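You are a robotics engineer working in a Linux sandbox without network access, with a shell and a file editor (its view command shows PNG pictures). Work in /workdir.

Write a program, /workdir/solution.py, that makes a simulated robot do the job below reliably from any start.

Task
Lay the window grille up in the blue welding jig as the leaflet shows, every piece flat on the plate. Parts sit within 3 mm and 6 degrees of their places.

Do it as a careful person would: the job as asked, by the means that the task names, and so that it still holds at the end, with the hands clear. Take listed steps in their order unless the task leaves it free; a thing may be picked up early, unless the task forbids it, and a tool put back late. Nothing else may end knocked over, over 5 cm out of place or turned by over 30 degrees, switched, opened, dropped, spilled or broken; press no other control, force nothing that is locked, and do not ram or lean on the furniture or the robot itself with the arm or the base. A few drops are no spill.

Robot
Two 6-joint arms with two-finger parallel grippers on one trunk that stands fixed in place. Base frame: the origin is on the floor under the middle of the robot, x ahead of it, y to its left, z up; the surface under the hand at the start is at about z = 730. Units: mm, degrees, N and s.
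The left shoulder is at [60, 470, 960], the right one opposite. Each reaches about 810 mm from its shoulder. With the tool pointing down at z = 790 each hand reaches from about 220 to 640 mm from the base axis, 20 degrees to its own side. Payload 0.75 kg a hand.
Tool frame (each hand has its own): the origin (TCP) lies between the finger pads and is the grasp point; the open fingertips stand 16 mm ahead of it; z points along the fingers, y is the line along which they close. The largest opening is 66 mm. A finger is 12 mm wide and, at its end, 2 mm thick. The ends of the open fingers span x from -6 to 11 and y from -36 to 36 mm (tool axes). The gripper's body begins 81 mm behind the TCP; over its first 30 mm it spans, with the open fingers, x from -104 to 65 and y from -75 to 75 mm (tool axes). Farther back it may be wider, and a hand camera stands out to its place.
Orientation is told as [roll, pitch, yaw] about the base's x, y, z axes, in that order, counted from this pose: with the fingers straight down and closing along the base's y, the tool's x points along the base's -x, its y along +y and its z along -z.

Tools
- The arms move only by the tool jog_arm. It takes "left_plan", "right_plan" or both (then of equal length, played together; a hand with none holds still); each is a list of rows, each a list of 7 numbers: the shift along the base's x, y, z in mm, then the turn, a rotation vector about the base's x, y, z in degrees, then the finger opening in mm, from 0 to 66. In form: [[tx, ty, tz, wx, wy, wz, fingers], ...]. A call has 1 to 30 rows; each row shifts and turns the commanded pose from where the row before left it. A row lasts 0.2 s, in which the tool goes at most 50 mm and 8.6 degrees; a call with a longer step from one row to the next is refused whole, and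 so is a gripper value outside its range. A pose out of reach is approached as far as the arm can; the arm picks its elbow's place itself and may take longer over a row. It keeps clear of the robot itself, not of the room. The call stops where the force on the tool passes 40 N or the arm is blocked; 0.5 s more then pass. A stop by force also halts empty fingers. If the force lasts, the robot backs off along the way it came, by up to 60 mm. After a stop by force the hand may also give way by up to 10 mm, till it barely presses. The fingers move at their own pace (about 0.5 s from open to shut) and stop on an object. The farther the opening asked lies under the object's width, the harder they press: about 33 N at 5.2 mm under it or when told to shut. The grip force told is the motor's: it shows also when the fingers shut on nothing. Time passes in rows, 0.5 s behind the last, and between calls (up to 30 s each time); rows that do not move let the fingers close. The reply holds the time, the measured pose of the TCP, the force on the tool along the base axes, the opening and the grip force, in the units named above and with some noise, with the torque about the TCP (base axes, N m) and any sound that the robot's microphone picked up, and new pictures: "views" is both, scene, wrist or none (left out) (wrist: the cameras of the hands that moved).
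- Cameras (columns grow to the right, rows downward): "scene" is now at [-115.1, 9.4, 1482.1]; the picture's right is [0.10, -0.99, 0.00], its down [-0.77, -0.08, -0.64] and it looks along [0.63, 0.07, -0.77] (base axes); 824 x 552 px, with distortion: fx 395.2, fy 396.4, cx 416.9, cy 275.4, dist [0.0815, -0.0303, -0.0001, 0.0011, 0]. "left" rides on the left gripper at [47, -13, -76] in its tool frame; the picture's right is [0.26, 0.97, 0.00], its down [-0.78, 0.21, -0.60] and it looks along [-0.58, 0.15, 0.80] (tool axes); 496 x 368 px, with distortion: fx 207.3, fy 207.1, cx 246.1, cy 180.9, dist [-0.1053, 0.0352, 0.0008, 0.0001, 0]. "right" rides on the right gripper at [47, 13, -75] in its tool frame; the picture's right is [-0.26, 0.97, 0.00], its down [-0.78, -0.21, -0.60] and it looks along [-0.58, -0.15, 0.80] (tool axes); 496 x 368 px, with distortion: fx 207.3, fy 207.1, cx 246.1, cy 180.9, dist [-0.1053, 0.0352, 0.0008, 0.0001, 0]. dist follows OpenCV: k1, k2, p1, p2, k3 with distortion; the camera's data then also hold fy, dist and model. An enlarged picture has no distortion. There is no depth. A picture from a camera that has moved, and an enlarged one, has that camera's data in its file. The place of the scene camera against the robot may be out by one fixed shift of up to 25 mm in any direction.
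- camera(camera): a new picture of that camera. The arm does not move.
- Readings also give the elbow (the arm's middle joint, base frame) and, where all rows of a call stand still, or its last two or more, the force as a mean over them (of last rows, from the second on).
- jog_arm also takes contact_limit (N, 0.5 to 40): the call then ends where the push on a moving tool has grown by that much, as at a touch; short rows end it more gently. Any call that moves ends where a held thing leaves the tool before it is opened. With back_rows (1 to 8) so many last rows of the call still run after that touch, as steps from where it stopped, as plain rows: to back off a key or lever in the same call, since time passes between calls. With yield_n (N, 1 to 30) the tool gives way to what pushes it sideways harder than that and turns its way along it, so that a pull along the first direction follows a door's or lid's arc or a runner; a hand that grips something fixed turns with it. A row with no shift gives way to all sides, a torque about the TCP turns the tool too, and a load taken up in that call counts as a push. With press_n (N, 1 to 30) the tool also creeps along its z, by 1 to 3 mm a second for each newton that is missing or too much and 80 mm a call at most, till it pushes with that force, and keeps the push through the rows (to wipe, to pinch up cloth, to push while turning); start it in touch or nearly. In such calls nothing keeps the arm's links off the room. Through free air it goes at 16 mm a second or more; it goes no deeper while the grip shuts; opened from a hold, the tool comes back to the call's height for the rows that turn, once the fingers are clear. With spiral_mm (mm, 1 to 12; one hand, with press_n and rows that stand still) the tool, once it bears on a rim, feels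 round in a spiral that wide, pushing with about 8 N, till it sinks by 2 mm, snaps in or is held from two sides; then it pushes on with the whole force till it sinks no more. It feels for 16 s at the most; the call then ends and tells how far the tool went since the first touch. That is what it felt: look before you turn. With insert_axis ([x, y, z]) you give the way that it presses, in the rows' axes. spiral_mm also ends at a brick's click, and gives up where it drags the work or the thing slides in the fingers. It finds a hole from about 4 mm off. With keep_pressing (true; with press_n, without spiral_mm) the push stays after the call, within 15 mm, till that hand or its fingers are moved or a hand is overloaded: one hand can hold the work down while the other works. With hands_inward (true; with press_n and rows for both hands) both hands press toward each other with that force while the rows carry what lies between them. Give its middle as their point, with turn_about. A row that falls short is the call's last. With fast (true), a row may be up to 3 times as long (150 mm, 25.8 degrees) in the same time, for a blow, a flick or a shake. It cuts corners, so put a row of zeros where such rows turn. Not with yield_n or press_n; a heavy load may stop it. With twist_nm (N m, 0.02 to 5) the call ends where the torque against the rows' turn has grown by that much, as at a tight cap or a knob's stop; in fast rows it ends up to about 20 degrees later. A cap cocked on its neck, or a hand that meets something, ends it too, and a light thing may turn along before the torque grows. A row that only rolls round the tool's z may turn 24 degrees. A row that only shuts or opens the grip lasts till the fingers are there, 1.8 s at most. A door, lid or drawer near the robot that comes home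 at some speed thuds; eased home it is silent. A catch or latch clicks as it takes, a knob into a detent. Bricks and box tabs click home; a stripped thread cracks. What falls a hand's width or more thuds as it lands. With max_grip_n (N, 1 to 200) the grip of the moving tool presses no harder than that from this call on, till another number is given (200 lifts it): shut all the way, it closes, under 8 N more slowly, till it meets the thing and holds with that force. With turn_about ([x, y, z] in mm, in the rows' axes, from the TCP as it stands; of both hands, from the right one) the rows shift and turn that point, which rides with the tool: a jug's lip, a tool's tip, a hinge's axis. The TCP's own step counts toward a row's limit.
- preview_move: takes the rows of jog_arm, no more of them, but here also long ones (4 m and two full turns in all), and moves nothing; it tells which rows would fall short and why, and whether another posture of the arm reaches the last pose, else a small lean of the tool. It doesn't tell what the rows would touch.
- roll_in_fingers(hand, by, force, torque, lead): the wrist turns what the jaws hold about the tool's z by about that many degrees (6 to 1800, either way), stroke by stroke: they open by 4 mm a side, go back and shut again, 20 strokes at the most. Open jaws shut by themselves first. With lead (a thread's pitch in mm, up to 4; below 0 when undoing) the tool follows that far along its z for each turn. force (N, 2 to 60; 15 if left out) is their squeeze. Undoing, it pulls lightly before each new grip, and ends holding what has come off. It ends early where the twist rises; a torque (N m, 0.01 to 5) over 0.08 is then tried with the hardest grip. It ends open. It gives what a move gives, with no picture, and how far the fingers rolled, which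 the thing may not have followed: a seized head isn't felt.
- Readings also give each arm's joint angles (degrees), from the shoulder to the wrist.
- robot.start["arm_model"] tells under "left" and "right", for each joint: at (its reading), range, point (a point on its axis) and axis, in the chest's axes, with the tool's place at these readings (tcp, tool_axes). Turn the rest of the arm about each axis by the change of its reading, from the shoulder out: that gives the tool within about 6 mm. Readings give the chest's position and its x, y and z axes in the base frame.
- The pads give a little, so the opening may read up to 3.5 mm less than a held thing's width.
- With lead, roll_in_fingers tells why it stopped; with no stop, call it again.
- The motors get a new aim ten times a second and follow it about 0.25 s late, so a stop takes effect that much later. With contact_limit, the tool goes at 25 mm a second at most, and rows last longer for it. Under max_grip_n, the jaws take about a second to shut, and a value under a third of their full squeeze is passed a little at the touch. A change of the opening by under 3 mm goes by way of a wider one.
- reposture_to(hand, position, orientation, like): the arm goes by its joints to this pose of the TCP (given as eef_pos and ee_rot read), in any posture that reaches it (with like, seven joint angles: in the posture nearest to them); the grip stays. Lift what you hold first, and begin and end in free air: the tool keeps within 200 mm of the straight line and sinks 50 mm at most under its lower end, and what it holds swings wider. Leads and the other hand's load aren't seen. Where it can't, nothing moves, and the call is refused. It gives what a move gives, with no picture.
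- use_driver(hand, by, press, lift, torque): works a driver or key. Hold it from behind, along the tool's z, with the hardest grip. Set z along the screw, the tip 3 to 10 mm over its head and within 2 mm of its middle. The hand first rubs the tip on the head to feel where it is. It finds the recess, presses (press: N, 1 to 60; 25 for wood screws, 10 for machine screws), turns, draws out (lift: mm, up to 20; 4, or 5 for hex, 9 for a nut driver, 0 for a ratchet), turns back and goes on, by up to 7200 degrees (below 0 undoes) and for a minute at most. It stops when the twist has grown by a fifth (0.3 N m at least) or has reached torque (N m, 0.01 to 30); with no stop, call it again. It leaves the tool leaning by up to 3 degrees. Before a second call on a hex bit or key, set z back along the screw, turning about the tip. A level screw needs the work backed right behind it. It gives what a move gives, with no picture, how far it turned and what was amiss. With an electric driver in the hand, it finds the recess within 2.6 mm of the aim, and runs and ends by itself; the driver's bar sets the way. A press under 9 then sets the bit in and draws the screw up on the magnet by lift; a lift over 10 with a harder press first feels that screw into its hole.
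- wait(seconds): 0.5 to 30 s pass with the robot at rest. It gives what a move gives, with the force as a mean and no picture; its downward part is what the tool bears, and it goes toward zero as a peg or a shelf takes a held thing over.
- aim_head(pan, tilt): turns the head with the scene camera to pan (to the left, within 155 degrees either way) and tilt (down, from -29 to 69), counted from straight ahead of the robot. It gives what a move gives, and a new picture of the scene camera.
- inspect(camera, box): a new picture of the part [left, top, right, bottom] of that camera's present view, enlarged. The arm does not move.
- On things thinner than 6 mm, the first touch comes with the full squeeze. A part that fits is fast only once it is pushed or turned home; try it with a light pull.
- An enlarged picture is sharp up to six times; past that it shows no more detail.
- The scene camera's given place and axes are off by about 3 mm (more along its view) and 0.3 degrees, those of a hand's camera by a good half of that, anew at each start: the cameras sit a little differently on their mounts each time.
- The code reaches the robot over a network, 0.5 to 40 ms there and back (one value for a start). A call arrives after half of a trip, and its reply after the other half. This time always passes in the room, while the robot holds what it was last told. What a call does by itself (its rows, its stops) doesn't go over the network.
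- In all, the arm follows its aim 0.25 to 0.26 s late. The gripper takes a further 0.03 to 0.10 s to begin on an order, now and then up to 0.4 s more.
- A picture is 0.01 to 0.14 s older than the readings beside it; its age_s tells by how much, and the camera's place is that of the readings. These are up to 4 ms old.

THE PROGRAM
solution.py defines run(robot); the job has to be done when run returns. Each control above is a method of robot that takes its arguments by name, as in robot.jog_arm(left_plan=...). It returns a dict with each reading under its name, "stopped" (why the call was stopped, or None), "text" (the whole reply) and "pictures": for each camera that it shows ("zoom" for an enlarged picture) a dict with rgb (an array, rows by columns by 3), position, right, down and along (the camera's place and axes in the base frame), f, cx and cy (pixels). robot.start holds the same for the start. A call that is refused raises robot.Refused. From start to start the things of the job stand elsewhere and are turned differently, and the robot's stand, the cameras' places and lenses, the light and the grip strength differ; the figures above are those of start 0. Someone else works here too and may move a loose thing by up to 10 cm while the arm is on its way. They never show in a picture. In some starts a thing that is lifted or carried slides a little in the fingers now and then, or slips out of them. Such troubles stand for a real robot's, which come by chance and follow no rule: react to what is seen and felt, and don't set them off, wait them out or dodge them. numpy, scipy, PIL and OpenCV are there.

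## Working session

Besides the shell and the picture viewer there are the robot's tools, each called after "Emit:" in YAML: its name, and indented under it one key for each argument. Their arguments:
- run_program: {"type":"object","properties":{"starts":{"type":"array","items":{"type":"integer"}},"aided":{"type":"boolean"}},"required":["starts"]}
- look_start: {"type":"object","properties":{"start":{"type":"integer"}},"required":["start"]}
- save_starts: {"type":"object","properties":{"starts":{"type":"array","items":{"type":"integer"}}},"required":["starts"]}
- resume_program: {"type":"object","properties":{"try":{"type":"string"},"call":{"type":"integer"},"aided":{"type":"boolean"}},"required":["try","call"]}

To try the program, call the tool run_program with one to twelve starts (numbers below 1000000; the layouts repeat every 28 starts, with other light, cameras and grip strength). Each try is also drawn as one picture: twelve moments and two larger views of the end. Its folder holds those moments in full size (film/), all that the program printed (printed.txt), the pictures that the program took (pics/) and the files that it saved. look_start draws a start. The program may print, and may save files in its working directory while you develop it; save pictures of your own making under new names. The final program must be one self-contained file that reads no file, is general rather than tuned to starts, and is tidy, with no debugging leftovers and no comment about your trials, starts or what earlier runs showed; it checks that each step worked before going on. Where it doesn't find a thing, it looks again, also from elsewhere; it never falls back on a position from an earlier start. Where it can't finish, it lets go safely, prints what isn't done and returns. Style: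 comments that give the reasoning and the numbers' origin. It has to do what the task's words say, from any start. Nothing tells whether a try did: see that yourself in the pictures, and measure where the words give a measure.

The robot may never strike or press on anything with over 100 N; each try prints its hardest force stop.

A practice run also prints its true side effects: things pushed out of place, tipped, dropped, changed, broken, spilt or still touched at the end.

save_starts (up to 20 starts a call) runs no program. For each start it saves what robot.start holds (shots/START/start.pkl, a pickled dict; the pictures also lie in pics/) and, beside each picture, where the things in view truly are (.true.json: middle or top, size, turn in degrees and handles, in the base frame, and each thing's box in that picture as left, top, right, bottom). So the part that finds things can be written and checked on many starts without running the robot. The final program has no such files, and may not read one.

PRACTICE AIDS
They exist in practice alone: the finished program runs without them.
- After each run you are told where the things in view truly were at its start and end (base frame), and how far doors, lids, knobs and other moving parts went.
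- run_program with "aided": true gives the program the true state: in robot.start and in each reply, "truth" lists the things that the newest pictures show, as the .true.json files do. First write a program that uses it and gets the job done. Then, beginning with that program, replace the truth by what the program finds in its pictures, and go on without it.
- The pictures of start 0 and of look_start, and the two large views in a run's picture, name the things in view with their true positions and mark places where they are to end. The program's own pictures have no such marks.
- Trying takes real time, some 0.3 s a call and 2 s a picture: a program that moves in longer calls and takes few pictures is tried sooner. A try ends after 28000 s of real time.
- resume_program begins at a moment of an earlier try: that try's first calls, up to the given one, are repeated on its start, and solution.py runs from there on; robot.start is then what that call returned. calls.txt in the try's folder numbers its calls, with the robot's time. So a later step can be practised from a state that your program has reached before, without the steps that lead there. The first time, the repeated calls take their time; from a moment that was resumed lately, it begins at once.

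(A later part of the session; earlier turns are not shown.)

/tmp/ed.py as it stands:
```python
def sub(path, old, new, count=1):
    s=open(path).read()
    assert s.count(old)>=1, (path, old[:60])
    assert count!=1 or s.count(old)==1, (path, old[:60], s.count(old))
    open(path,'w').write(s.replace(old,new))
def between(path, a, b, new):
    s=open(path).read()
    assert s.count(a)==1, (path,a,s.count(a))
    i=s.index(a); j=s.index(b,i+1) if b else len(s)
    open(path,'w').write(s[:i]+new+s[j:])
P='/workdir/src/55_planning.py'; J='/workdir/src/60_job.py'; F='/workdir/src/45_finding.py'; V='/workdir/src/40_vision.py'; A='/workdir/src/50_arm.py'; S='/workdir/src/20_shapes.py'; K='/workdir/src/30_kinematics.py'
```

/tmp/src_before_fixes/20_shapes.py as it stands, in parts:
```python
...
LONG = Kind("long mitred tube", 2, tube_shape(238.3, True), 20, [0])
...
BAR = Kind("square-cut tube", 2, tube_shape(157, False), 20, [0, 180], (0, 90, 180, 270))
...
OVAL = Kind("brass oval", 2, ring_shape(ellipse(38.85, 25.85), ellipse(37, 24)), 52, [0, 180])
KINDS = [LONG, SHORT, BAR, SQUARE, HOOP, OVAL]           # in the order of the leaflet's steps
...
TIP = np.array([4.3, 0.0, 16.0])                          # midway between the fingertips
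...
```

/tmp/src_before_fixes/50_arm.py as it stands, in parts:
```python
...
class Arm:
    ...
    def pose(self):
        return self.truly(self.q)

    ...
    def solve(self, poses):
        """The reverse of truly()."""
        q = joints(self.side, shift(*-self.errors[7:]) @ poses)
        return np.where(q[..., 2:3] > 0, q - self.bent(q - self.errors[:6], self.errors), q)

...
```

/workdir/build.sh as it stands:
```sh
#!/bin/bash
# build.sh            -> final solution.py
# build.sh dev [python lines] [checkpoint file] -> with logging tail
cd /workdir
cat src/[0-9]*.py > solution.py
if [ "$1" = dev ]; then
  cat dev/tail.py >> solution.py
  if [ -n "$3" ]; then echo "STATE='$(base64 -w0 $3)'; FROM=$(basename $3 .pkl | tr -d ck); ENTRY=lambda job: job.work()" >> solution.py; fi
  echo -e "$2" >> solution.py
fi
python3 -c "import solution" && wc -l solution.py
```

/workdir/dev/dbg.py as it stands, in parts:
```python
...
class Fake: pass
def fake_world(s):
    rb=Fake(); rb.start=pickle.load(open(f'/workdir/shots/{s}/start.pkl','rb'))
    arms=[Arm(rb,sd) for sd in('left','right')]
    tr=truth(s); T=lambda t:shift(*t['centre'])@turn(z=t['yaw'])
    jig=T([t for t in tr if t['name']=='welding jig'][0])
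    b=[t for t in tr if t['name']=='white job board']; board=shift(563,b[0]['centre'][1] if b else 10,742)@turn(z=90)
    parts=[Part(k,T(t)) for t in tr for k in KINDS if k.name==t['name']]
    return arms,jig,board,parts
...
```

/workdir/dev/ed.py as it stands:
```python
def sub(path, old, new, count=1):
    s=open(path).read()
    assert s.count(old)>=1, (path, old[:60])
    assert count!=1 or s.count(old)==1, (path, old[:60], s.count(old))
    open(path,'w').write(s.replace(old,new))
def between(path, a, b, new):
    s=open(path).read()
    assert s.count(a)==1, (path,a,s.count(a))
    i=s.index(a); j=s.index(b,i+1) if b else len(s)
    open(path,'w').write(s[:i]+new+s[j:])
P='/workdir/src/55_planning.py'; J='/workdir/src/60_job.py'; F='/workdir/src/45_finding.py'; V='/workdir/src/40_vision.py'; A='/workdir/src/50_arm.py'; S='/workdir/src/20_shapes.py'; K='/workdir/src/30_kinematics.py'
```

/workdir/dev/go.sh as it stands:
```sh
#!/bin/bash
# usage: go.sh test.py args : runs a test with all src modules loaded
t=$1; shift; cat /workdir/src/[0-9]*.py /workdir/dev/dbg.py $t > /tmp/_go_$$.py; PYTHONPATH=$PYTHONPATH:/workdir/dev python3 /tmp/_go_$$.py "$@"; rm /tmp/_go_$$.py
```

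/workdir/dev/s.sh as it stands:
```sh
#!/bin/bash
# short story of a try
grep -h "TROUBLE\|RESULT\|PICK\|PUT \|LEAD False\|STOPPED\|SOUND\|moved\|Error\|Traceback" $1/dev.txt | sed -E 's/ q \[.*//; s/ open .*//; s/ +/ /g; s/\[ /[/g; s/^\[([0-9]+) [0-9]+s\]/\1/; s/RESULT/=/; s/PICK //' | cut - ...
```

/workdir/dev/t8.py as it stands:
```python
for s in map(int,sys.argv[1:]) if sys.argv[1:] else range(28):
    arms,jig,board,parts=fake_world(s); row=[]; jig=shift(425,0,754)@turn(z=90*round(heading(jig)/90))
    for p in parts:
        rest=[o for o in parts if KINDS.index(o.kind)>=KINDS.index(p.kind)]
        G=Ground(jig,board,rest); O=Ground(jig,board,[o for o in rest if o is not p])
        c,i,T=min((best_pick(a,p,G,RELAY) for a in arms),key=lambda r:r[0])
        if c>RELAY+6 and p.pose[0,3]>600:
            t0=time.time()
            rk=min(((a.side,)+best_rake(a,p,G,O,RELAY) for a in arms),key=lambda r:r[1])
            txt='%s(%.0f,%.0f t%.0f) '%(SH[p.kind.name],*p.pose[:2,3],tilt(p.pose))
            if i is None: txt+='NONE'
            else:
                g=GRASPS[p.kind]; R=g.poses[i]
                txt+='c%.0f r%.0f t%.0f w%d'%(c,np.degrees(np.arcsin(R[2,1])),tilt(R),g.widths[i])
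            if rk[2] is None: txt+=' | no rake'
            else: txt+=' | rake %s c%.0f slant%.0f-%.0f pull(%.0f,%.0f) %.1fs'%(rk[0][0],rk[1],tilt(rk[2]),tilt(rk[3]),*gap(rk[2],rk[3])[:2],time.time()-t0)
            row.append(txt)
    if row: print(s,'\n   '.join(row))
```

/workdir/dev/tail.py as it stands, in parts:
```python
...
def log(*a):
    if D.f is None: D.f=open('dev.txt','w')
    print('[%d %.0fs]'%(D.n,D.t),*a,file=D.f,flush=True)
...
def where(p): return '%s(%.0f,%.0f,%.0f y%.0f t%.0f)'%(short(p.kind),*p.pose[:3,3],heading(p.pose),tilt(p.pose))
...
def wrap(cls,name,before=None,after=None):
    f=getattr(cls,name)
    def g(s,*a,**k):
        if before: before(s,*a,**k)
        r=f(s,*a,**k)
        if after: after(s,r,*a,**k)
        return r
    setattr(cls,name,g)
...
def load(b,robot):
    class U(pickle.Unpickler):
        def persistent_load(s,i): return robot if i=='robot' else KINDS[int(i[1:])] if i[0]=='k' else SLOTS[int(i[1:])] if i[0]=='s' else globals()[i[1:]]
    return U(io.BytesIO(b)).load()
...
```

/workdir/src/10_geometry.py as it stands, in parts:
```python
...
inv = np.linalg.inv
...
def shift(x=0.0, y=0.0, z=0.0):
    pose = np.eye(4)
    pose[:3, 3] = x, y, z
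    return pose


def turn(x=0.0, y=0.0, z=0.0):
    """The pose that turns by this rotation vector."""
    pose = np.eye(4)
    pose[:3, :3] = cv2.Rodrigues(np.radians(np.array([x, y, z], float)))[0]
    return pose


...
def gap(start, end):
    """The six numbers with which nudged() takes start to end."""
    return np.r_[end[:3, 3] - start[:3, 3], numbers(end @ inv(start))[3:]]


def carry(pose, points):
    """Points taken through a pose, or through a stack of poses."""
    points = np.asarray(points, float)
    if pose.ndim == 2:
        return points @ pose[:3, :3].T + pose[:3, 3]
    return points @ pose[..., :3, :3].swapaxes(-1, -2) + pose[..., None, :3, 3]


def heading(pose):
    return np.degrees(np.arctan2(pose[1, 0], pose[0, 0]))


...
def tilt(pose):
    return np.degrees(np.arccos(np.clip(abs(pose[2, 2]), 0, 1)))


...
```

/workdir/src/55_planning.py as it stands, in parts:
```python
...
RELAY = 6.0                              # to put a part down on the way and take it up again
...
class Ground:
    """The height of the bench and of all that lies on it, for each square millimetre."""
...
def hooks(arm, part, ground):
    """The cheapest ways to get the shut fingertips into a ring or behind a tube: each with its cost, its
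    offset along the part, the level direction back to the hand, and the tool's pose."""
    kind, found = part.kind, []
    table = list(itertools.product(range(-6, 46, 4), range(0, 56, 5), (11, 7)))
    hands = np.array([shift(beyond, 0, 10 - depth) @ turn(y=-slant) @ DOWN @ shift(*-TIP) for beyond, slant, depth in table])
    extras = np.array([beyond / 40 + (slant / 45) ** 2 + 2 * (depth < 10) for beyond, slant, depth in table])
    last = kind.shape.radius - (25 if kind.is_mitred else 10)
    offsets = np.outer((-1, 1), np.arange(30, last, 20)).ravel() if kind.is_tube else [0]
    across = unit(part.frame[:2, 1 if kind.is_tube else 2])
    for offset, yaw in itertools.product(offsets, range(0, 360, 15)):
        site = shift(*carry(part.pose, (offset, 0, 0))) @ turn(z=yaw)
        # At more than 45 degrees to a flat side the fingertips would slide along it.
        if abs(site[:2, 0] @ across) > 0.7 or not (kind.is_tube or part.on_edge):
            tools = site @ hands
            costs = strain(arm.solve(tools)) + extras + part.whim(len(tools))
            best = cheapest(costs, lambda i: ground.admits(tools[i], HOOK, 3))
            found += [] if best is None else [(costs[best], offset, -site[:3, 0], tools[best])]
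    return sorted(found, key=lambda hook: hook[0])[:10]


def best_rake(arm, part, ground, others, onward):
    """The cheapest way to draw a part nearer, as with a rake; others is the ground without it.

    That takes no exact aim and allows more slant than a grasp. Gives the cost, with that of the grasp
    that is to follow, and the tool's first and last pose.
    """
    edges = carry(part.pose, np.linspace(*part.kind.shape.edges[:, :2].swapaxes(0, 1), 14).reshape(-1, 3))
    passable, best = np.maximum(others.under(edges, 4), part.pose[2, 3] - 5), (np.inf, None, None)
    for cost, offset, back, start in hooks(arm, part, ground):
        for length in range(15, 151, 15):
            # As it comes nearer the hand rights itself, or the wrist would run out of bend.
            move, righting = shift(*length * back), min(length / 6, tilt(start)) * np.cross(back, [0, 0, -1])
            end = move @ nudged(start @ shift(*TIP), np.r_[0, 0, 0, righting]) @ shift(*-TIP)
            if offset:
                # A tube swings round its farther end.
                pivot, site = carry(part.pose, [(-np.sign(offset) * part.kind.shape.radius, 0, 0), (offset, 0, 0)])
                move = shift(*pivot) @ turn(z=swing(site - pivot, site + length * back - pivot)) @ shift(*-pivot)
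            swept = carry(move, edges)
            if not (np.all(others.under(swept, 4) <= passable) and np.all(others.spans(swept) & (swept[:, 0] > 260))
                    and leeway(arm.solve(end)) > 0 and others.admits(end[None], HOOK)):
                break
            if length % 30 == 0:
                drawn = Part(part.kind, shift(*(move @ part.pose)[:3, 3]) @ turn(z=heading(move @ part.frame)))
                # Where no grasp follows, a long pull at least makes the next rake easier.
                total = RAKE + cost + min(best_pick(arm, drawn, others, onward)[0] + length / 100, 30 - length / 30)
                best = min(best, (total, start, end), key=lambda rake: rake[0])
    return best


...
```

```bash
cd /workdir; sed -i 's/np.cross(back, \[0, 0, -1\])/np.cross(back, [0, 0, 1])/' src/55_planning.py; dev/go.sh dev/t8.py 0 2 4 5 8 11 12 14 15 16 17 19 20 21 22 23 | grep -v "c1[0-5] r"
cat > dev/t11.py <<'EOF'
for s,kind in ((15,BAR),(4,BAR),(5,LONG),(20,BAR),(14,LONG)):
    arms,jig,board,parts=fake_world(s); arm=arms[0]
    jig=shift(425,0,754)@turn(z=90*round(heading(jig)/90))
    p=max((o for o in parts if o.kind is kind),key=lambda o:o.pose[0,3])
    rest=[o for o in parts if KINDS.index(o.kind)>=KINDS.index(p.kind)]
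    G=Ground(jig,board,rest); O=Ground(jig,board,[o for o in rest if o is not p])
    print(s,[(round(c,1),o,np.round(b[:2],1).tolist(),round(tilt(T)),np.round(arm.solve(T)).tolist()) for c,o,b,T in hooks(arm,p,G)[:3]])
EOF
dev/go.sh dev/t11.py
```

```text
0 LONG(713,346 t0) c16 r-20 t21 w20 | rake l c34 slant40-35 pull(-28,7) 0.4s
   BAR(729,253 t0) c21 r-20 t32 w20 | rake l c14 slant45-25 pull(-115,0) 0.5s
   BAR(724,196 t0) NONE | rake l c18 slant50-30 pull(-111,30) 0.2s
5 LONG(734,261 t0) NONE | rake l c22 slant45-35 pull(-57,0) 0.4s
8 LONG(720,340 t0) NONE | rake l c20 slant40-35 pull(-29,0) 0.3s
11 LONG(728,370 t0) c23 r-20 t22 w20 | rake l c19 slant40-35 pull(-28,7) 0.3s
   OVAL(758,-292 t0) c17 r0 t50 w2 | rake r c13 slant45-25 pull(-111,-30) 0.4s
   BAR(759,321 t0) NONE | rake l c17 slant50-25 pull(-143,0) 0.3s
16 BAR(735,248 t0) c22 r-20 t32 w20 | rake l c16 slant50-25 pull(-143,0) 0.6s
   BAR(730,294 t0) NONE | rake l c14 slant45-25 pull(-111,30) 0.9s
   OVAL(768,-326 t0) NONE | rake r c14 slant45-20 pull(-138,-37) 0.4s
   BAR(743,272 t0) NONE | rake l c17 slant50-35 pull(-86,0) 0.4s
21 BAR(770,322 t0) NONE | rake l c20 slant50-25 pull(-124,72) 0.2s
   BAR(726,289 t0) NONE | rake l c15 slant45-25 pull(-111,30) 1.0s
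23 LONG(733,292 t0) NONE | rake l c19 slant45-30 pull(-83,22) 0.4s
15 [(np.float64(5.0), np.float64(50.0), [-1.0, -0.0], 50, [-10.0, 78.0, 36.0, 26.0, 18.0, -32.0]), (np.float64(5.6), np.float64(50.0), [-1.0, 0.3], 50, [-7.0, 80.0, 34.0, -20.0, 18.0, 25.0])]
4 [(np.float64(5.6), np.float64(50.0), [-1.0, 0.3], 50, [-19.0, 80.0, 34.0, 12.0, 17.0, -14.0])]
5 [(np.float64(4.4), np.float64(-90.0), [-1.0, 0.3], 45, [-9.0, 80.0, 31.0, -10.0, 25.0, 13.0]), (np.float64(4.5), np.float64(-90.0), [-1.0, -0.0], 45, [-12.0, 78.0, 35.0, 21.0, 24.0, -28.0]), (np.float64(4.8), np.float64(-70.0), [-1.0, -0.0], 45, [-14.0, 79.0, 33.0, 23.0, 26.0, -30.0])]
20 [(np.float64(4.8), np.float64(-50.0), [-1.0, -0.0], 50, [-15.0, 78.0, 37.0, 36.0, 20.0, -45.0]), (np.float64(5.0), np.float64(-50.0), [-1.0, 0.3], 50, [-12.0, 78.0, 37.0, -9.0, 15.0, 11.0]), (np.float64(6.8), np.float64(-30.0), [-1.0, -0.0], 55, [-17.0, 80.0, 35.0, 54.0, 17.0, -62.0])]
14 [(np.float64(1.6), np.float64(-90.0), [-1.0, 0.3], 30, [-18.0, 75.0, 35.0, 2.0, 40.0, -4.0]), (np.float64(1.7), np.float64(-90.0), [-0.9, 0.5], 35, [-16.0, 72.0, 43.0, -15.0, 32.0, 25.0]), (np.float64(1.7), np.float64(-70.0), [-1.0, 0.3], 35, [-16.0, 72.0, 42.0, 1.0, 31.0, -2.0])]
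```

```bash
cd /workdir; cat > dev/t12.py <<'EOF'
st=pickle.load(open('/workdir/shots/0/start.pkl','rb'))
rb=Fake(); rb.start=st
for sd in ('left','right'):
    a=Arm(rb,sd); m=st['arm_model'][sd]
    print(sd,a.q); print([(j['at'],j['range']) for j in (m['joints'] if 'joints' in m else m)])
EOF
dev/go.sh dev/t12.py; for d in runs/024_start6* runs/023_start4*; do grep -h calibrated $d/dev.txt | sed -E 's/ +/ /g' | cut -c1-100; done
```

```text
left [-41.04  21.27  79.73   0.01  80.21 -40.93]
[24 73s] calibrated left [ 0.9 -0.8 0.4 -3.7 0.4 0.2 0.9 15.3 5.1 12.9] [ 3.1 0.3 -0.0]
[40 125s] calibrated right [ 1.4 -0.2 0.4 -5.3 -2.6 1.4 0.7 5.6 7.1 12.7] [ 1.0 1.0 -0.3]
[24 79s] calibrated left [-0.0 -0.0 0.1 2.3 1.4 1.3 0.9 10.9 -1.8 9.8] [ 3.7 -3.5 -1.1]
[39 125s] calibrated right [ 0.3 0.1 -0.3 -0.6 -1.0 0.6 -0.7 7.6 2.9 11.3] [ 1.4 0.0 -3.1]
[25 77s] calibrated left [ 0.5 0.1 0.0 -0.4 0.2 -2.8 -0.5 5.8 5.9 21.3] [ 4.4 -1.5 -0.6]
[40 121s] calibrated right [-0.2 -0.6 0.8 1.5 -0.5 -1.0 0.3 12.6 5.0 20.0] [ 1.4 0.5 1.6]
[25 80s] calibrated left [ 0.3 -0.8 0.3 -1.5 -2.6 2.1 0.9 -5.9 7.3 12.6] [ 2.1 -1.6 1.2]
[42 127s] calibrated right [-1.4 -0.3 -0.2 3.3 3.1 -3.4 1.0 9.9 5.6 13.7] [ 0.3 -2.1 0.8]
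[24 74s] calibrated left [ 0.2 -0.5 -0.6 -2.3 1.7 -1.7 0.2 2.5 15.8 12.5] [ 1.5 -2.1 -0.0]
[40 121s] calibrated right [ 0.5 -0.1 0.2 -1.3 0.4 -4.1 -0.1 -0.4 10.9 17.9] [ 2.4 1.2 -2.6]
[23 74s] calibrated left [-0.9 -0.2 -0.3 2.4 -1.1 0.4 1.0 -8.6 5.5 14.0] [ 0.6 0.2 2.5]
[39 118s] calibrated right [ 0.1 0.1 -0.3 -1.0 -1.7 0.6 -0.2 -13.5 9.5 16.9] [ 0.0 -0.4 1.2]
[23 68s] calibrated left [ 0.1 0.7 -1.8 -2.3 1.7 -1.2 0.4 10.7 9.5 12.4] [ 0.5 0.0 0.3]
[40 120s] calibrated right [ 0.1 0.1 0.1 -1.2 0.3 -4.1 0.3 8.8 3.8 13.2] [ 0.1 -1.4 2.5]
[24 74s] calibrated left [ 0.5 -0.3 0.1 -2.2 1.5 0.8 -0.4 6.8 -1.9 12.5] [-0.2 1.7 0.5]
[41 125s] calibrated right [ 0.2 0.3 0.1 -0.9 2.2 3.1 -0.6 8.8 -10.1 17.4] [-0.9 0.2 3.2]
[23 70s] calibrated left [-0.7 0.6 -0.5 0.7 -0.2 -1.3 -1.0 -0.9 2.9 20.1] [-0.2 1.3 -0.6]
[37 114s] calibrated right [-0.2 -0.6 0.5 -0.7 -0.5 -1.6 1.2 -7.6 0.8 14.1] [-0.1 -0.4 1.8]
[22 71s] calibrated left [ 0.2 -0.4 0.8 2.0 1.1 2.0 0.5 9.3 -17.1 10.2] [ 0.4 1.4 -0.8]
[37 119s] calibrated right [ 0.2 -0.1 0.3 -1.5 -0.4 -2.3 0.2 6.7 -8.5 11.5] [ 0.5 0.7 1.6]
[23 72s] calibrated left [ 0.3 -0.3 0.5 -1.1 -1.9 -0.7 0.2 4.3 1.8 11.0] [ 1.9 -2.1 0.9]
[38 118s] calibrated right [ 0.0 -0.1 -0.0 -0.2 0.7 -1.8 0.7 11.1 1.5 10.0] [ 3.5 1.0 -2.1]
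[22 73s] calibrated left [ 0.6 -0.6 0.2 -3.7 0.6 -0.1 0.6 3.3 12.3 21.3] [ 1.6 -2.0 0.5]
[38 123s] calibrated right [-0.2 -0.2 0.0 0.4 -0.2 -0.4 -0.0 -5.2 5.0 20.4] [ 1.2 -0.8 0.7]Traceback (most recent call last):
  File "/tmp/_go_27079.py", line 2144, in <module>
    print(sd,a.q); print([(j['at'],j['range']) for j in (m['joints'] if 'joints' in m else m)])
                           ~^^^^^^
TypeError: string indices must be integers, not 'str'
```

```bash
cd /workdir; python3 - <<'EOF'
import pickle
st=pickle.load(open('/workdir/shots/0/start.pkl','rb'))
m=st['arm_model']['left']
for k,v in m.items(): print(k,v if not isinstance(v,dict) else {a:b for a,b in v.items() if a in('at','range')})
EOF
```

```text
at [41.0, 10.13, 0.0, 90.82, 0.05, 80.31, 40.8]
range [[-175.0, 175.0], [-104.0, 70.0], [0.0, 0.0], [2.0, 178.0], [-175.0, 175.0], [-105.0, 126.0], [-175.0, 175.0]]
point [[60.0, 470.0, -48.0], [60.0, 470.0, 0.0], [60.0, 470.0, 0.0], [144.1, 396.9, 284.8], [292.3, 268.1, 246.8], [366.4, 203.7, 227.8], [364.5, 205.1, 123.1]]
axis [[0.0, 0.0, -1.0], [0.6561, 0.7547, 0.0], [0.0, 0.0, 0.0], [0.6561, 0.7547, 0.0], [-0.7409, 0.6441, 0.19], [0.656, 0.7548, -0.0009], [0.0173, -0.0139, 0.9998]]
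slides [False, False, False, False, False, False, False]
tcp [363.0, 206.4, 28.1]
tool_axes [[-0.9999, 0.0025, 0.0165], [0.0028, 0.9999, 0.0138], [-0.0165, 0.0139, -0.9998]]
```

```bash
cd /workdir; PYTHONPATH=dev python3 - <<'EOF'
from ed import *
sub(P,"itertools.product(range(-6, 46, 4), range(0, 56, 5), (11, 7))","itertools.product(range(-6, 46, 3), (0, 15, *range(24, 58, 3)), (11, 7, 4))")
sub(P,"+ 2 * (depth < 10) for","+ (11 - depth) ** 2 / 8 for")
EOF
cat > dev/t13.py <<'EOF'
rng=np.random.default_rng(1)
for s,kind in ((15,BAR),(4,BAR),(5,LONG),(20,BAR),(21,BAR),(19,OVAL),(23,LONG)):
    arms,jig,board,parts=fake_world(s); arm=arms[kind is OVAL]
    jig=shift(425,0,754)@turn(z=90*round(heading(jig)/90))
    p=max((o for o in parts if o.kind is kind),key=lambda o:o.pose[0,3])
    rest=[o for o in parts if KINDS.index(o.kind)>=KINDS.index(p.kind)]
    G=Ground(jig,board,rest); O=Ground(jig,board,[o for o in rest if o is not p]); out=[]; t0=time.time()
    for k in range(8):
        arm.errors=rng.normal(size=10)*[.6,.6,.6,2.5,1.7,2,.7,3,3,3]
        out.append(best_rake(arm,p,G,O,RELAY)[0])
    print(s,np.round(out),(time.time()-t0)/8)
EOF
dev/go.sh dev/t13.py
```

```text
15 [ 17.00  17.00  18.00  22.00  19.00  17.00  16.00  19.00] 0.5503235757350922
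4 [ 22.00  20.00  23.00  19.00  21.00  21.00  18.00  20.00] 0.5126854777336121
5 [ 21.00  23.00  21.00  21.00  19.00  23.00  21.00  21.00] 0.3708256483078003
20 [ 17.00  17.00  17.00  17.00  17.00  16.00  17.00  16.00] 0.4787120521068573
21 [ 23.00  18.00  23.00  24.00  23.00  22.00  18.00  22.00] 0.3358214199542999
19 [ 13.00  13.00  13.00  13.00  14.00  13.00  13.00  13.00] 0.4359275996685028
23 [ 17.00  21.00  17.00  18.00  16.00  17.00  20.00  18.00] 0.43460583686828613
```

```bash
cd /workdir; cat >> dev/tail.py <<'EOF'
wrap(Job,'rake',before=lambda j,a,p,s,e:log('PICK RAKE',a.side,where(p),'slant %.0f pull'%tilt(s),gap(s,e)[:2],'tip',carry(inv(p.pose)@s,TIP),'q',a.solve(s)))
EOF
./build.sh dev
```

```text
2237 solution.py
```

Emit:
run_program:
  starts: [60,61,71,75,77]

```text
start 60: the program ran to its end; ended at 1457 s after 980 calls; force stops 0; side effects: none; picture: runs/025_start60/film.png
truly, at the start (base frame, mm): welding jig middle [578.0, -90.0, 754.0], turned -90.0 degrees; long mitred tube middle [673.0, 207.0, 752.0], turned -90.0 degrees; long mitred tube middle [463.0, 207.0, 752.0], turned -90.0 degrees; short mitred tube middle [566.0, 235.0, 752.0], turned -97.0 degrees; short mitred tube middle [336.0, 179.0, 749.0], turned 35.0 degrees; square-cut tube middle [724.0, 196.0, 752.0], turned 90.0 degrees; square-cut tube middle [515.0, 207.0, 752.0], turned -90.0 degrees; round hoop middle [450.0, -338.0, 752.0], turned 155.0 degrees; round hoop middle [346.0, -356.0, 747.0], turned 98.0 degrees; round hoop middle [762.0, -342.0, 752.0], turned 90.0 degrees; round hoop middle [612.0, -527.0, 750.0], turned -113.0 degrees; brass square middle [369.0, -93.0, 752.0], turned -20.0 degrees; brass square middle [352.0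, -428.0, 748.0], turned 62.0 degrees; brass oval middle [382.0, -194.0, 752.0], turned 123.0 degrees; brass oval middle [695.0, -436.0, 752.0], turned 100.0 degrees; white job board middle [563.0, -90.0, 736.0], turned -90.0 degrees
truly, at the end (base frame, mm): welding jig middle [575.0, -90.0, 754.0], turned -90.0 degrees; long mitred tube middle [664.0, -91.0, 764.0], turned -90.0 degrees; long mitred tube middle [485.0, -90.0, 764.0], turned 90.0 degrees; short mitred tube middle [574.0, 19.0, 764.0], turned 0.0 degrees; short mitred tube middle [574.0, -200.0, 764.0], turned 180.0 degrees; square-cut tube middle [574.0, -127.0, 764.0], turned 180.0 degrees; square-cut tube middle [575.0, -53.0, 764.0], turned 180.0 degrees; round hoop middle [521.0, -164.0, 764.0], turned 164.0 degrees; round hoop middle [521.0, -17.0, 764.0], turned -16.0 degrees; round hoop middle [628.0, -17.0, 764.0], turned 128.0 degrees; round hoop middle [625.0, -164.0, 764.0], turned -35.0 degrees; brass square middle [573.0, -164.0, 764.0], turned -45.0 degrees; brass square middle [573.0, -17.0, 764.0], turned -48.0 degrees; brass oval middle [535.0, -89.0, 764.0], turned 89.0 degrees; brass oval middle [615.0, -90.0, 764.0], turned 89.0 degrees; cloth middle [402.0, -661.0, 741.0], its own corners [[429.0, -701.0, 731.0], [463.0, -602.0, 731.0], [326.0, -580.0, 731.0], [337.0, -721.0, 733.0]], 54% lying open
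Trouble: the short mitred tube does not go into its place
Trouble: the arm was stopped: stopped in row 3 (right hand): the held thing left the tool; the commanded pose is now the measured one
The grille is laid up.
calls 980 time 1455 real 2044

start 61: the program ran to its end; ended at 1316 s after 794 calls; force stops 0; side effects: none; picture: runs/025_start61/film.png
truly, at the start (base frame, mm): welding jig middle [578.0, 10.0, 754.0], turned -90.0 degrees; long mitred tube middle [734.0, 261.0, 752.0], turned -93.0 degrees; long mitred tube middle [463.0, 307.0, 752.0], turned -90.0 degrees; short mitred tube middle [568.0, 307.0, 752.0], turned -90.0 degrees; short mitred tube middle [335.0, 123.0, 740.0], turned 86.0 degrees; square-cut tube middle [631.0, 352.0, 752.0], turned -70.0 degrees; square-cut tube middle [342.0, 325.0, 749.0], turned 30.0 degrees; round hoop middle [627.0, -462.0, 740.0], turned -85.0 degrees; round hoop middle [337.0, -268.0, 740.0], turned 8.0 degrees; round hoop middle [748.0, -309.0, 752.0], turned -37.0 degrees; round hoop middle [531.0, -350.0, 752.0], turned 42.0 degrees; brass square middle [437.0, -271.0, 752.0], turned 118.0 degrees; brass square middle [394.0, -355.0, 752.0], turned -144.0 degrees; brass oval middle [629.0, -223.0, 752.0], turned -27.0 degrees; brass oval middle [384.0, -94.0, 752.0], turned 141.0 degrees; white job board middle [563.0, 10.0, 736.0], turned -90.0 degrees
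truly, at the end (base frame, mm): welding jig middle [577.0, 10.0, 754.0], turned -90.0 degrees; long mitred tube middle [666.0, 9.0, 764.0], turned -90.0 degrees; long mitred tube middle [488.0, 11.0, 764.0], turned 90.0 degrees; short mitred tube middle [575.0, -100.0, 764.0], turned 180.0 degrees; short mitred tube middle [577.0, 119.0, 764.0], turned 0.0 degrees; square-cut tube middle [578.0, -27.0, 764.0], turned 0.0 degrees; square-cut tube middle [576.0, 46.0, 764.0], turned 0.0 degrees; round hoop middle [524.0, 82.0, 764.0], turned -17.0 degrees; round hoop middle [630.0, -64.0, 764.0], turned -68.0 degrees; round hoop middle [631.0, 82.0, 764.0], turned 37.0 degrees; round hoop middle [524.0, -64.0, 764.0], turned 103.0 degrees; brass square middle [576.0, -64.0, 764.0], turned 132.0 degrees; brass square middle [576.0, 82.0, 764.0], turned 137.0 degrees; brass oval middle [617.0, 9.0, 764.0], turned -90.0 degrees; brass oval middle [538.0, 9.0, 764.0], turned -91.0 degrees; cloth middle [402.0, -561.0, 741.0], its own corners [[429.0, -601.0, 731.0], [463.0, -502.0, 731.0], [326.0, -480.0, 731.0], [337.0, -621.0, 733.0]], 54% lying open
Trouble: the arm was stopped: stopped in row 7 (left hand): the held thing left the tool; the commanded pose is now the measured one
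Trouble: the short mitred tube does not show in the hand
Trouble: the arm was stopped: stopped in row 7 (right hand): the held thing left the tool; the commanded pose is now the measured one
The grille is laid up.
calls 794 time 1314 real 1659

start 71: the program ran to its end; ended at 1071 s after 660 calls; force stops 0; side effects: none; picture: runs/025_start71/film.png
truly, at the start (base frame, mm): welding jig middle [531.0, -7.0, 754.0], turned -8.0 degrees; long mitred tube middle [673.0, 307.0, 752.0], turned -90.0 degrees; long mitred tube middle [463.0, 307.0, 752.0], turned -90.0 degrees; short mitred tube middle [568.0, 307.0, 752.0], turned -90.0 degrees; short mitred tube middle [413.0, 307.0, 752.0], turned -90.0 degrees; square-cut tube middle [759.0, 321.0, 752.0], turned 102.0 degrees; square-cut tube middle [343.0, 267.0, 740.0], turned 97.0 degrees; round hoop middle [315.0, -147.0, 740.0], turned -121.0 degrees; round hoop middle [542.0, -379.0, 752.0], turned -13.0 degrees; round hoop middle [750.0, -287.0, 752.0], turned 106.0 degrees; round hoop middle [612.0, -459.0, 740.0], turned -97.0 degrees; brass square middle [451.0, -355.0, 752.0], turned 77.0 degrees; brass square middle [353.0, -311.0, 749.0], turned 53.0 degrees; brass oval middle [513.0, -200.0, 752.0], turned -90.0 degrees; brass oval middle [585.0, -287.0, 752.0], turned 83.0 degrees; white job board middle [563.0, 10.0, 736.0], turned -90.0 degrees
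truly, at the end (base frame, mm): welding jig middle [528.0, -5.0, 754.0], turned -7.0 degrees; long mitred tube middle [516.0, -93.0, 764.0], turned 173.0 degrees; long mitred tube middle [538.0, 84.0, 764.0], turned -7.0 degrees; short mitred tube middle [637.0, -19.0, 764.0], turned -97.0 degrees; short mitred tube middle [419.0, 9.0, 764.0], turned 83.0 degrees; square-cut tube middle [565.0, -9.0, 764.0], turned 83.0 degrees; square-cut tube middle [492.0, 1.0, 764.0], turned -97.0 degrees; round hoop middle [450.0, -48.0, 764.0], turned -150.0 degrees; round hoop middle [594.0, -67.0, 764.0], turned 26.0 degrees; round hoop middle [607.0, 36.0, 764.0], turned 161.0 degrees; round hoop middle [463.0, 57.0, 764.0], turned -38.0 degrees; brass square middle [457.0, 4.0, 764.0], turned 127.0 degrees; brass square middle [600.0, -15.0, 764.0], turned -51.0 degrees; brass oval middle [524.0, -42.0, 764.0], turned 171.0 degrees; brass oval middle [533.0, 35.0, 764.0], turned 172.0 degrees; cloth middle [402.0, -561.0, 741.0], its own corners [[429.0, -601.0, 731.0], [463.0, -502.0, 731.0], [326.0, -480.0, 731.0], [337.0, -621.0, 733.0]], 54% lying open
Trouble: the fingers do not get down beside the round hoop
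Trouble: the fingers do not get down beside the round hoop
The grille is laid up.
calls 660 time 1069 real 1362

start 75: the program ran to its end; ended at 1330 s after 886 calls; force stops 0; side effects: none; picture: runs/025_start75/film.png
truly, at the start (base frame, mm): welding jig middle [578.0, -40.0, 754.0], turned -90.0 degrees; long mitred tube middle [680.0, 324.0, 752.0], turned -81.0 degrees; long mitred tube middle [353.0, 5.0, 750.0], turned 73.0 degrees; short mitred tube middle [568.0, 257.0, 752.0], turned -90.0 degrees; short mitred tube middle [375.0, 345.0, 752.0], turned -108.0 degrees; square-cut tube middle [620.0, 257.0, 752.0], turned -90.0 degrees; square-cut tube middle [482.0, 215.0, 752.0], turned -110.0 degrees; round hoop middle [420.0, -281.0, 752.0], turned 154.0 degrees; round hoop middle [413.0, -422.0, 752.0], turned -120.0 degrees; round hoop middle [687.0, -234.0, 752.0], turned -103.0 degrees; round hoop middle [526.0, -339.0, 752.0], turned 138.0 degrees; brass square middle [314.0, -151.0, 740.0], turned -141.0 degrees; brass square middle [496.0, -222.0, 752.0], turned -174.0 degrees; brass oval middle [332.0, -314.0, 740.0], turned -166.0 degrees; brass oval middle [768.0, -326.0, 751.0], turned 95.0 degrees; white job board middle [563.0, -40.0, 736.0], turned -90.0 degrees
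truly, at the end (base frame, mm): welding jig middle [575.0, -39.0, 754.0], turned -90.0 degrees; long mitred tube middle [664.0, -38.0, 764.0], turned -90.0 degrees; long mitred tube middle [486.0, -39.0, 764.0], turned 90.0 degrees; short mitred tube middle [576.0, -148.0, 764.0], turned -180.0 degrees; short mitred tube middle [575.0, 71.0, 764.0], turned 0.0 degrees; square-cut tube middle [576.0, -76.0, 764.0], turned 0.0 degrees; square-cut tube middle [576.0, -2.0, 764.0], turned -180.0 degrees; round hoop middle [524.0, -112.0, 764.0], turned 155.0 degrees; round hoop middle [628.0, -111.0, 764.0], turned 20.0 degrees; round hoop middle [627.0, 34.0, 764.0], turned -81.0 degrees; round hoop middle [522.0, 34.0, 764.0], turned -151.0 degrees; brass square middle [576.0, -112.0, 764.0], turned 136.0 degrees; brass square middle [574.0, 34.0, 764.0], turned -137.0 degrees; brass oval middle [536.0, -39.0, 764.0], turned -90.0 degrees; brass oval middle [615.0, -39.0, 764.0], turned 89.0 degrees; cloth middle [402.0, -611.0, 741.0], its own corners [[429.0, -651.0, 731.0], [463.0, -552.0, 731.0], [326.0, -530.0, 731.0], [337.0, -671.0, 733.0]], 54% lying open
Trouble: the long mitred tube is not where it was
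The grille is laid up.
calls 886 time 1328 real 1728

start 77: the program ran to its end; ended at 1618 s after 992 calls; force stops 0; side effects: none; picture: runs/025_start77/film.png
truly, at the start (base frame, mm): welding jig middle [578.0, 10.0, 754.0], turned -90.0 degrees; long mitred tube middle [648.0, 372.0, 752.0], turned 75.0 degrees; long mitred tube middle [463.0, 307.0, 752.0], turned -90.0 degrees; short mitred tube middle [568.0, 307.0, 752.0], turned -90.0 degrees; short mitred tube middle [322.0, 320.0, 740.0], turned -83.0 degrees; square-cut tube middle [770.0, 322.0, 751.0], turned 43.0 degrees; square-cut tube middle [401.0, 198.0, 752.0], turned -87.0 degrees; round hoop middle [331.0, -118.0, 740.0], turned -24.0 degrees; round hoop middle [343.0, -233.0, 747.0], turned -29.0 degrees; round hoop middle [530.0, -222.0, 752.0], turned 88.0 degrees; round hoop middle [659.0, -411.0, 752.0], turned 3.0 degrees; brass square middle [577.0, -454.0, 740.0], turned 96.0 degrees; brass square middle [576.0, -357.0, 752.0], turned 80.0 degrees; brass oval middle [369.0, 54.0, 752.0], turned 17.0 degrees; brass oval middle [684.0, -297.0, 752.0], turned -81.0 degrees; white job board middle [563.0, 10.0, 736.0], turned -90.0 degrees
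truly, at the end (base frame, mm): welding jig middle [575.0, 10.0, 754.0], turned -90.0 degrees; long mitred tube middle [665.0, 9.0, 764.0], turned -90.0 degrees; long mitred tube middle [486.0, 10.0, 764.0], turned 89.0 degrees; short mitred tube middle [576.0, 118.0, 764.0], turned 0.0 degrees; short mitred tube middle [574.0, -100.0, 764.0], turned 180.0 degrees; square-cut tube middle [575.0, -27.0, 764.0], turned 0.0 degrees; square-cut tube middle [576.0, 46.0, 764.0], turned 179.0 degrees; round hoop middle [522.0, -64.0, 764.0], turned -64.0 degrees; round hoop middle [627.0, 82.0, 764.0], turned -117.0 degrees; round hoop middle [626.0, -64.0, 764.0], turned 94.0 degrees; round hoop middle [523.0, 83.0, 764.0], turned 57.0 degrees; brass square middle [575.0, 82.0, 764.0], turned -132.0 degrees; brass square middle [574.0, -63.0, 764.0], turned 135.0 degrees; brass oval middle [536.0, 10.0, 764.0], turned -88.0 degrees; brass oval middle [615.0, 9.0, 764.0], turned -91.0 degrees; cloth middle [402.0, -561.0, 741.0], its own corners [[429.0, -601.0, 731.0], [463.0, -502.0, 731.0], [326.0, -480.0, 731.0], [337.0, -621.0, 733.0]], 54% lying open
Trouble: the arm was stopped: stopped in row 8 (right hand): the held thing left the tool; the commanded pose is now the measured one
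Trouble: the short mitred tube does not show in the hand
Trouble: the square-cut tube does not show in the hand
Trouble: the arm was stopped: stopped in row 1 (left hand): the held thing left the tool; the commanded pose is now the measured one
Trouble: the square-cut tube does not show in the hand
Trouble: the arm was stopped: stopped in row 6 (left hand): the held thing left the tool; the commanded pose is now the measured one
Trouble: the square-cut tube does not show in the hand
The grille is laid up.
calls 992 time 1616 real 2127
```

```bash
cd /workdir; ls runs/025_start60 | grep -v "^f[0-9]\|^ck"; for s in 60 77; do echo == $s; dev/s.sh runs/025_start$s 100; done
```

```text
calls.txt
dev.txt
film
film.png
lag.txt
pics
printed.txt
solution.py
== 60
41 left LONG(476,208,767 y-90 t0) roll 0 lean 5 w20
63 PUT LONG(586,437,755 y-30 t0)
73 left BAR(528,208,767 y-90 t0) roll 0 lean 5 w20
90 PUT BAR(507,265,767 y-75 t0)
100 left SHORT(349,180,764 y35 t7) roll 0 lean 5 w20
119 PUT SHORT(340,353,755 y45 t0)
128 right OVAL(395,-193,767 y33 t0) roll 0 lean 5 w52
143 PUT OVAL(406,-272,767 y0 t0)
152 right SQUARE(382,-92,767 y72 t3) roll 0 lean 5 w38
169 PUT SQUARE(538,-292,767 y15 t0)
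202 moved [427.6 -12.1 768.6 0.1 0.1 90.2]
213 left LONG(585,438,755 y-30 t0) roll 0 lean 5 w20
253 = LONG ok [0.7 0.0 -0.5] [-0.4 -0.6 -0.6]
253 RAKE left LONG(685,208,767 y-90 t0) slant 27 pull [-57.1 0.0] tip [-90.1 30.0 -0.9]
271 left LONG(658,207,767 y-76 t0) roll 0 lean -35 w20
308 = LONG ok [0.1 0.1 0.0] [-0.0 -0.1 -0.2]
308 left SHORT(578,236,767 y-98 t0) roll 0 lean 5 w20
339 = SHORT ok [0.1 0.1 -0.1] [0.1 -0.0 -0.3]
339 left SHORT(342,349,755 y45 t0) roll 0 lean 5 w20
355 PUT SHORT(380,-22,779 y90 t0)
365 right SHORT(382,-24,779 y90 t0) roll 0 lean 5 w20
398 LEAD False
423 LEAD False
447 LEAD False
447 TROUBLE the short mitred tube does not go into its place
454 PUT SHORT(525,-216,767 y180 t0)
463 right SHORT(525,-214,767 y179 t0) roll 0 lean -0 w20
493 = SHORT ok [0.2 0.0 0.0] [0.1 -0.1 -0.0]
493 left BAR(507,263,767 y-75 t0) roll 0 lean -0 w20
525 = BAR ok [0.2 0.0 0.1] [-0.2 -0.2 -0.1]
525 RAKE left BAR(736,197,767 y-90 t0) slant 48 pull [-138.4 37.1] tip [-40.1 37.7 3.1]
543 left BAR(646,225,767 y130 t0) roll 0 lean -25 w20
575 = BAR ok [0.5 0.1 0.0] [0.5 0.3 -0.0]
575 right SQUARE(541,-293,767 y103 t0) roll 0 lean 5 w38
603 = SQUARE ok [1.8 0.2 -1.4] [0.7 -1.6 -2.3]
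603 right SQUARE(365,-427,763 y61 t22) roll 0 lean -20 w38
633 = SQUARE ok [2.0 0.6 0.1] [-0.9 1.8 0.1]
633 right HOOP(463,-338,767 y66 t0) roll 0 lean 5 w52
656 = HOOP ok [1.3 0.0 0.2] [0.7 -1.1 0.2]
656 right HOOP(626,-527,764 y43 t26) roll 0 lean 10 w52
666 STOPPED jog_arm stopped in row 3 (right hand): the held thing left the tool; the commanded pose 
666 TROUBLE the arm was stopped: stopped in row 3 (right hand): the held thing left the tool; the co
668 TROUBLE the round hoop does not show in the hand
677 right HOOP(612,-531,763 y-147 t21) roll 0 lean 10 w52
707 = HOOP ok [1.9 0.0 0.3] [-0.3 1.9 0.3]
707 right HOOP(358,-355,763 y172 t17) roll 0 lean 10 w52
733 = HOOP ok [0.3 0.0 0.1] [0.1 -0.3 0.0]
733 right HOOP(776,-341,767 y159 t0) roll 0 lean -40 w52
758 = HOOP BAD [3.4 0.0 -0.1] [0.4 3.3 -0.1]
758 left HOOP(478,62,778 y90 t0) roll 0 lean -0 w2
779 PUT HOOP(553,202,767 y105 t0)
792 = closer HOOP ok [0.8 0.0 1.4]
792 left HOOP(552,199,767 y-98 t0) roll 0 lean 15 w52
828 = HOOP ok [0.6 0.0 0.3] [0.2 -0.6 0.3]
828 right OVAL(410,-271,767 y-0 t0) roll 0 lean 5 w52
866 LEAD False
890 LEAD False
909 = OVAL ok [1.2 1.8 0.2] [1.2 0.1 0.2]
909 right OVAL(709,-436,767 y-170 t0) roll 0 lean -20 w52
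937 = OVAL ok [0.8 1.4 0.1] [0.8 -0.1 0.1]
970 moved [588.2 -89.6 768.6 0.2 0.1 90.6]
== 77
41 left BAR(398,194,770 y-87 t0) roll 0 lean 5 w20
60 PUT BAR(412,314,770 y-90 t0)
69 right HOOP(324,-121,763 y-111 t1) roll 0 lean 5 w52
83 PUT HOOP(414,-237,770 y-150 t0)
92 left OVAL(365,50,770 y106 t2) roll 0 lean 5 w52
109 PUT OVAL(451,493,758 y120 t0)
139 moved [426.7 6.4 772.0 0.1 0.1 90.0]
150 left LONG(460,304,770 y-90 t0) roll 0 lean 5 w20
183 = LONG ok [0.6 0.0 -0.5] [0.2 -0.5 -0.7]
183 left LONG(644,368,772 y75 t1) roll 0 lean 25 w20
202 PUT LONG(520,297,770 y90 t0)
211 left LONG(517,299,770 y90 t0) roll 0 lean 25 w20
228 PUT LONG(498,296,770 y90 t0)
237 left LONG(497,296,770 y89 t0) roll 0 lean 25 w20
265 = LONG ok [1.8 0.0 0.7] [0.5 1.7 0.6]
265 left SHORT(565,304,770 y-90 t0) roll 0 lean 5 w20
298 = SHORT ok [0.7 0.2 0.0] [-0.7 -0.0 -0.1]
298 left SHORT(319,317,758 y-83 t0) roll 0 lean 5 w20
313 PUT SHORT(273,5,758 y-90 t0)
322 right SHORT(268,6,758 y-89 t0) roll 0 lean 5 w20
332 STOPPED jog_arm stopped in row 8 (right hand): the held thing left the tool; the commanded pose 
332 TROUBLE the arm was stopped: stopped in row 8 (right hand): the held thing left the tool; the co
337 TROUBLE the short mitred tube does not show in the hand
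339 TROUBLE the short mitred tube does not show in the hand
349 right SHORT(263,4,758 y-87 t0) roll 0 lean 5 w20
390 = SHORT ok [0.6 0.2 -0.0] [0.6 -0.3 -0.2]
390 left BAR(411,313,770 y-91 t0) roll 0 lean -0 w20
399 TROUBLE the square-cut tube does not show in the hand
400 STOPPED jog_arm stopped in row 1 (left hand): the held thing left the tool; the commanded pose i
400 TROUBLE the arm was stopped: stopped in row 1 (left hand): the held thing left the tool; the com
405 TROUBLE the square-cut tube does not show in the hand
407 TROUBLE the square-cut tube does not show in the hand
416 left BAR(397,313,770 y-92 t0) roll 0 lean -0 w20
448 = BAR BAD [1.4 0.2 4.6] [0.1 1.4 1.8]
448 left BAR(424,43,784 y180 t5) roll 0 lean -5 w20
456 STOPPED jog_arm stopped in row 6 (left hand): the held thing left the tool; the commanded pose i
456 TROUBLE the arm was stopped: stopped in row 6 (left hand): the held thing left the tool; the com
460 TROUBLE the square-cut tube does not show in the hand
462 TROUBLE the square-cut tube does not show in the hand
478 = closer BAR ok [0.1 0.0 0.1]
478 RAKE left BAR(769,318,768 y-137 t11) slant 51 pull [-138.5 37.1] tip [26.9 37.1 11.2]
497 left BAR(767,315,769 y3 t8) roll 0 lean -55 w20
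514 PUT BAR(558,249,770 y30 t0)
524 left BAR(559,245,770 y29 t0) roll 0 lean -20 w20
559 = BAR ok [0.7 0.2 0.1] [0.0 0.7 0.0]
559 right SQUARE(573,-361,770 y170 t0) roll 0 lean 5 w38
586 = SQUARE ok [1.4 2.0 0.1] [0.3 1.4 -0.0]
586 right SQUARE(573,-459,758 y96 t0) roll 0 lean -25 w38
612 = SQUARE BAD [2.8 1.4 0.1] [-0.7 2.7 0.0]
612 left SQUARE(423,79,782 y136 t0) roll 0 lean 5 w38
644 = SQUARE ok [0.3 0.6 0.5] [0.3 0.0 -0.5]
644 right HOOP(413,-238,770 y-150 t0) roll 0 lean 5 w52
671 = HOOP ok [0.3 0.0 0.2] [-0.3 0.1 0.1]
671 right HOOP(526,-226,770 y39 t0) roll 0 lean 10 w52
700 = HOOP ok [2.4 0.0 0.3] [-0.1 2.4 0.3]
700 right HOOP(338,-236,766 y-12 t16) roll 0 lean 20 w52
727 = HOOP BAD [3.2 0.0 0.2] [-0.6 -3.1 0.1]
727 left HOOP(376,79,782 y90 t0) roll 0 lean -10 w2
745 PUT HOOP(456,209,770 y120 t0)
755 right HOOP(656,-416,769 y-71 t1) roll 0 lean 20 w52
781 = HOOP ok [0.7 0.0 0.2] [-0.7 -0.1 0.2]
781 left HOOP(455,207,770 y120 t0) roll 0 lean 5 w52
821 LEAD False
839 = HOOP BAD [2.5 0.0 0.2] [-1.1 2.3 0.2]
839 left HOOP(476,79,782 y90 t0) roll 0 lean -5 w2
858 PUT HOOP(555,266,770 y105 t0)
867 left HOOP(553,262,770 y-68 t0) roll 0 lean 5 w52
894 = HOOP ok [2.1 0.0 0.2] [0.6 2.0 0.2]
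894 left OVAL(451,490,758 y-59 t1) roll 0 lean 5 w52
920 = OVAL ok [0.2 2.1 0.2] [0.2 0.1 0.2]
920 right OVAL(681,-302,770 y-171 t1) roll 0 lean -25 w52
947 = OVAL ok [0.4 0.8 0.3] [0.2 0.3 0.2]
981 moved [573.5 5.1 772.0 0.1 0.1 89.8]
```

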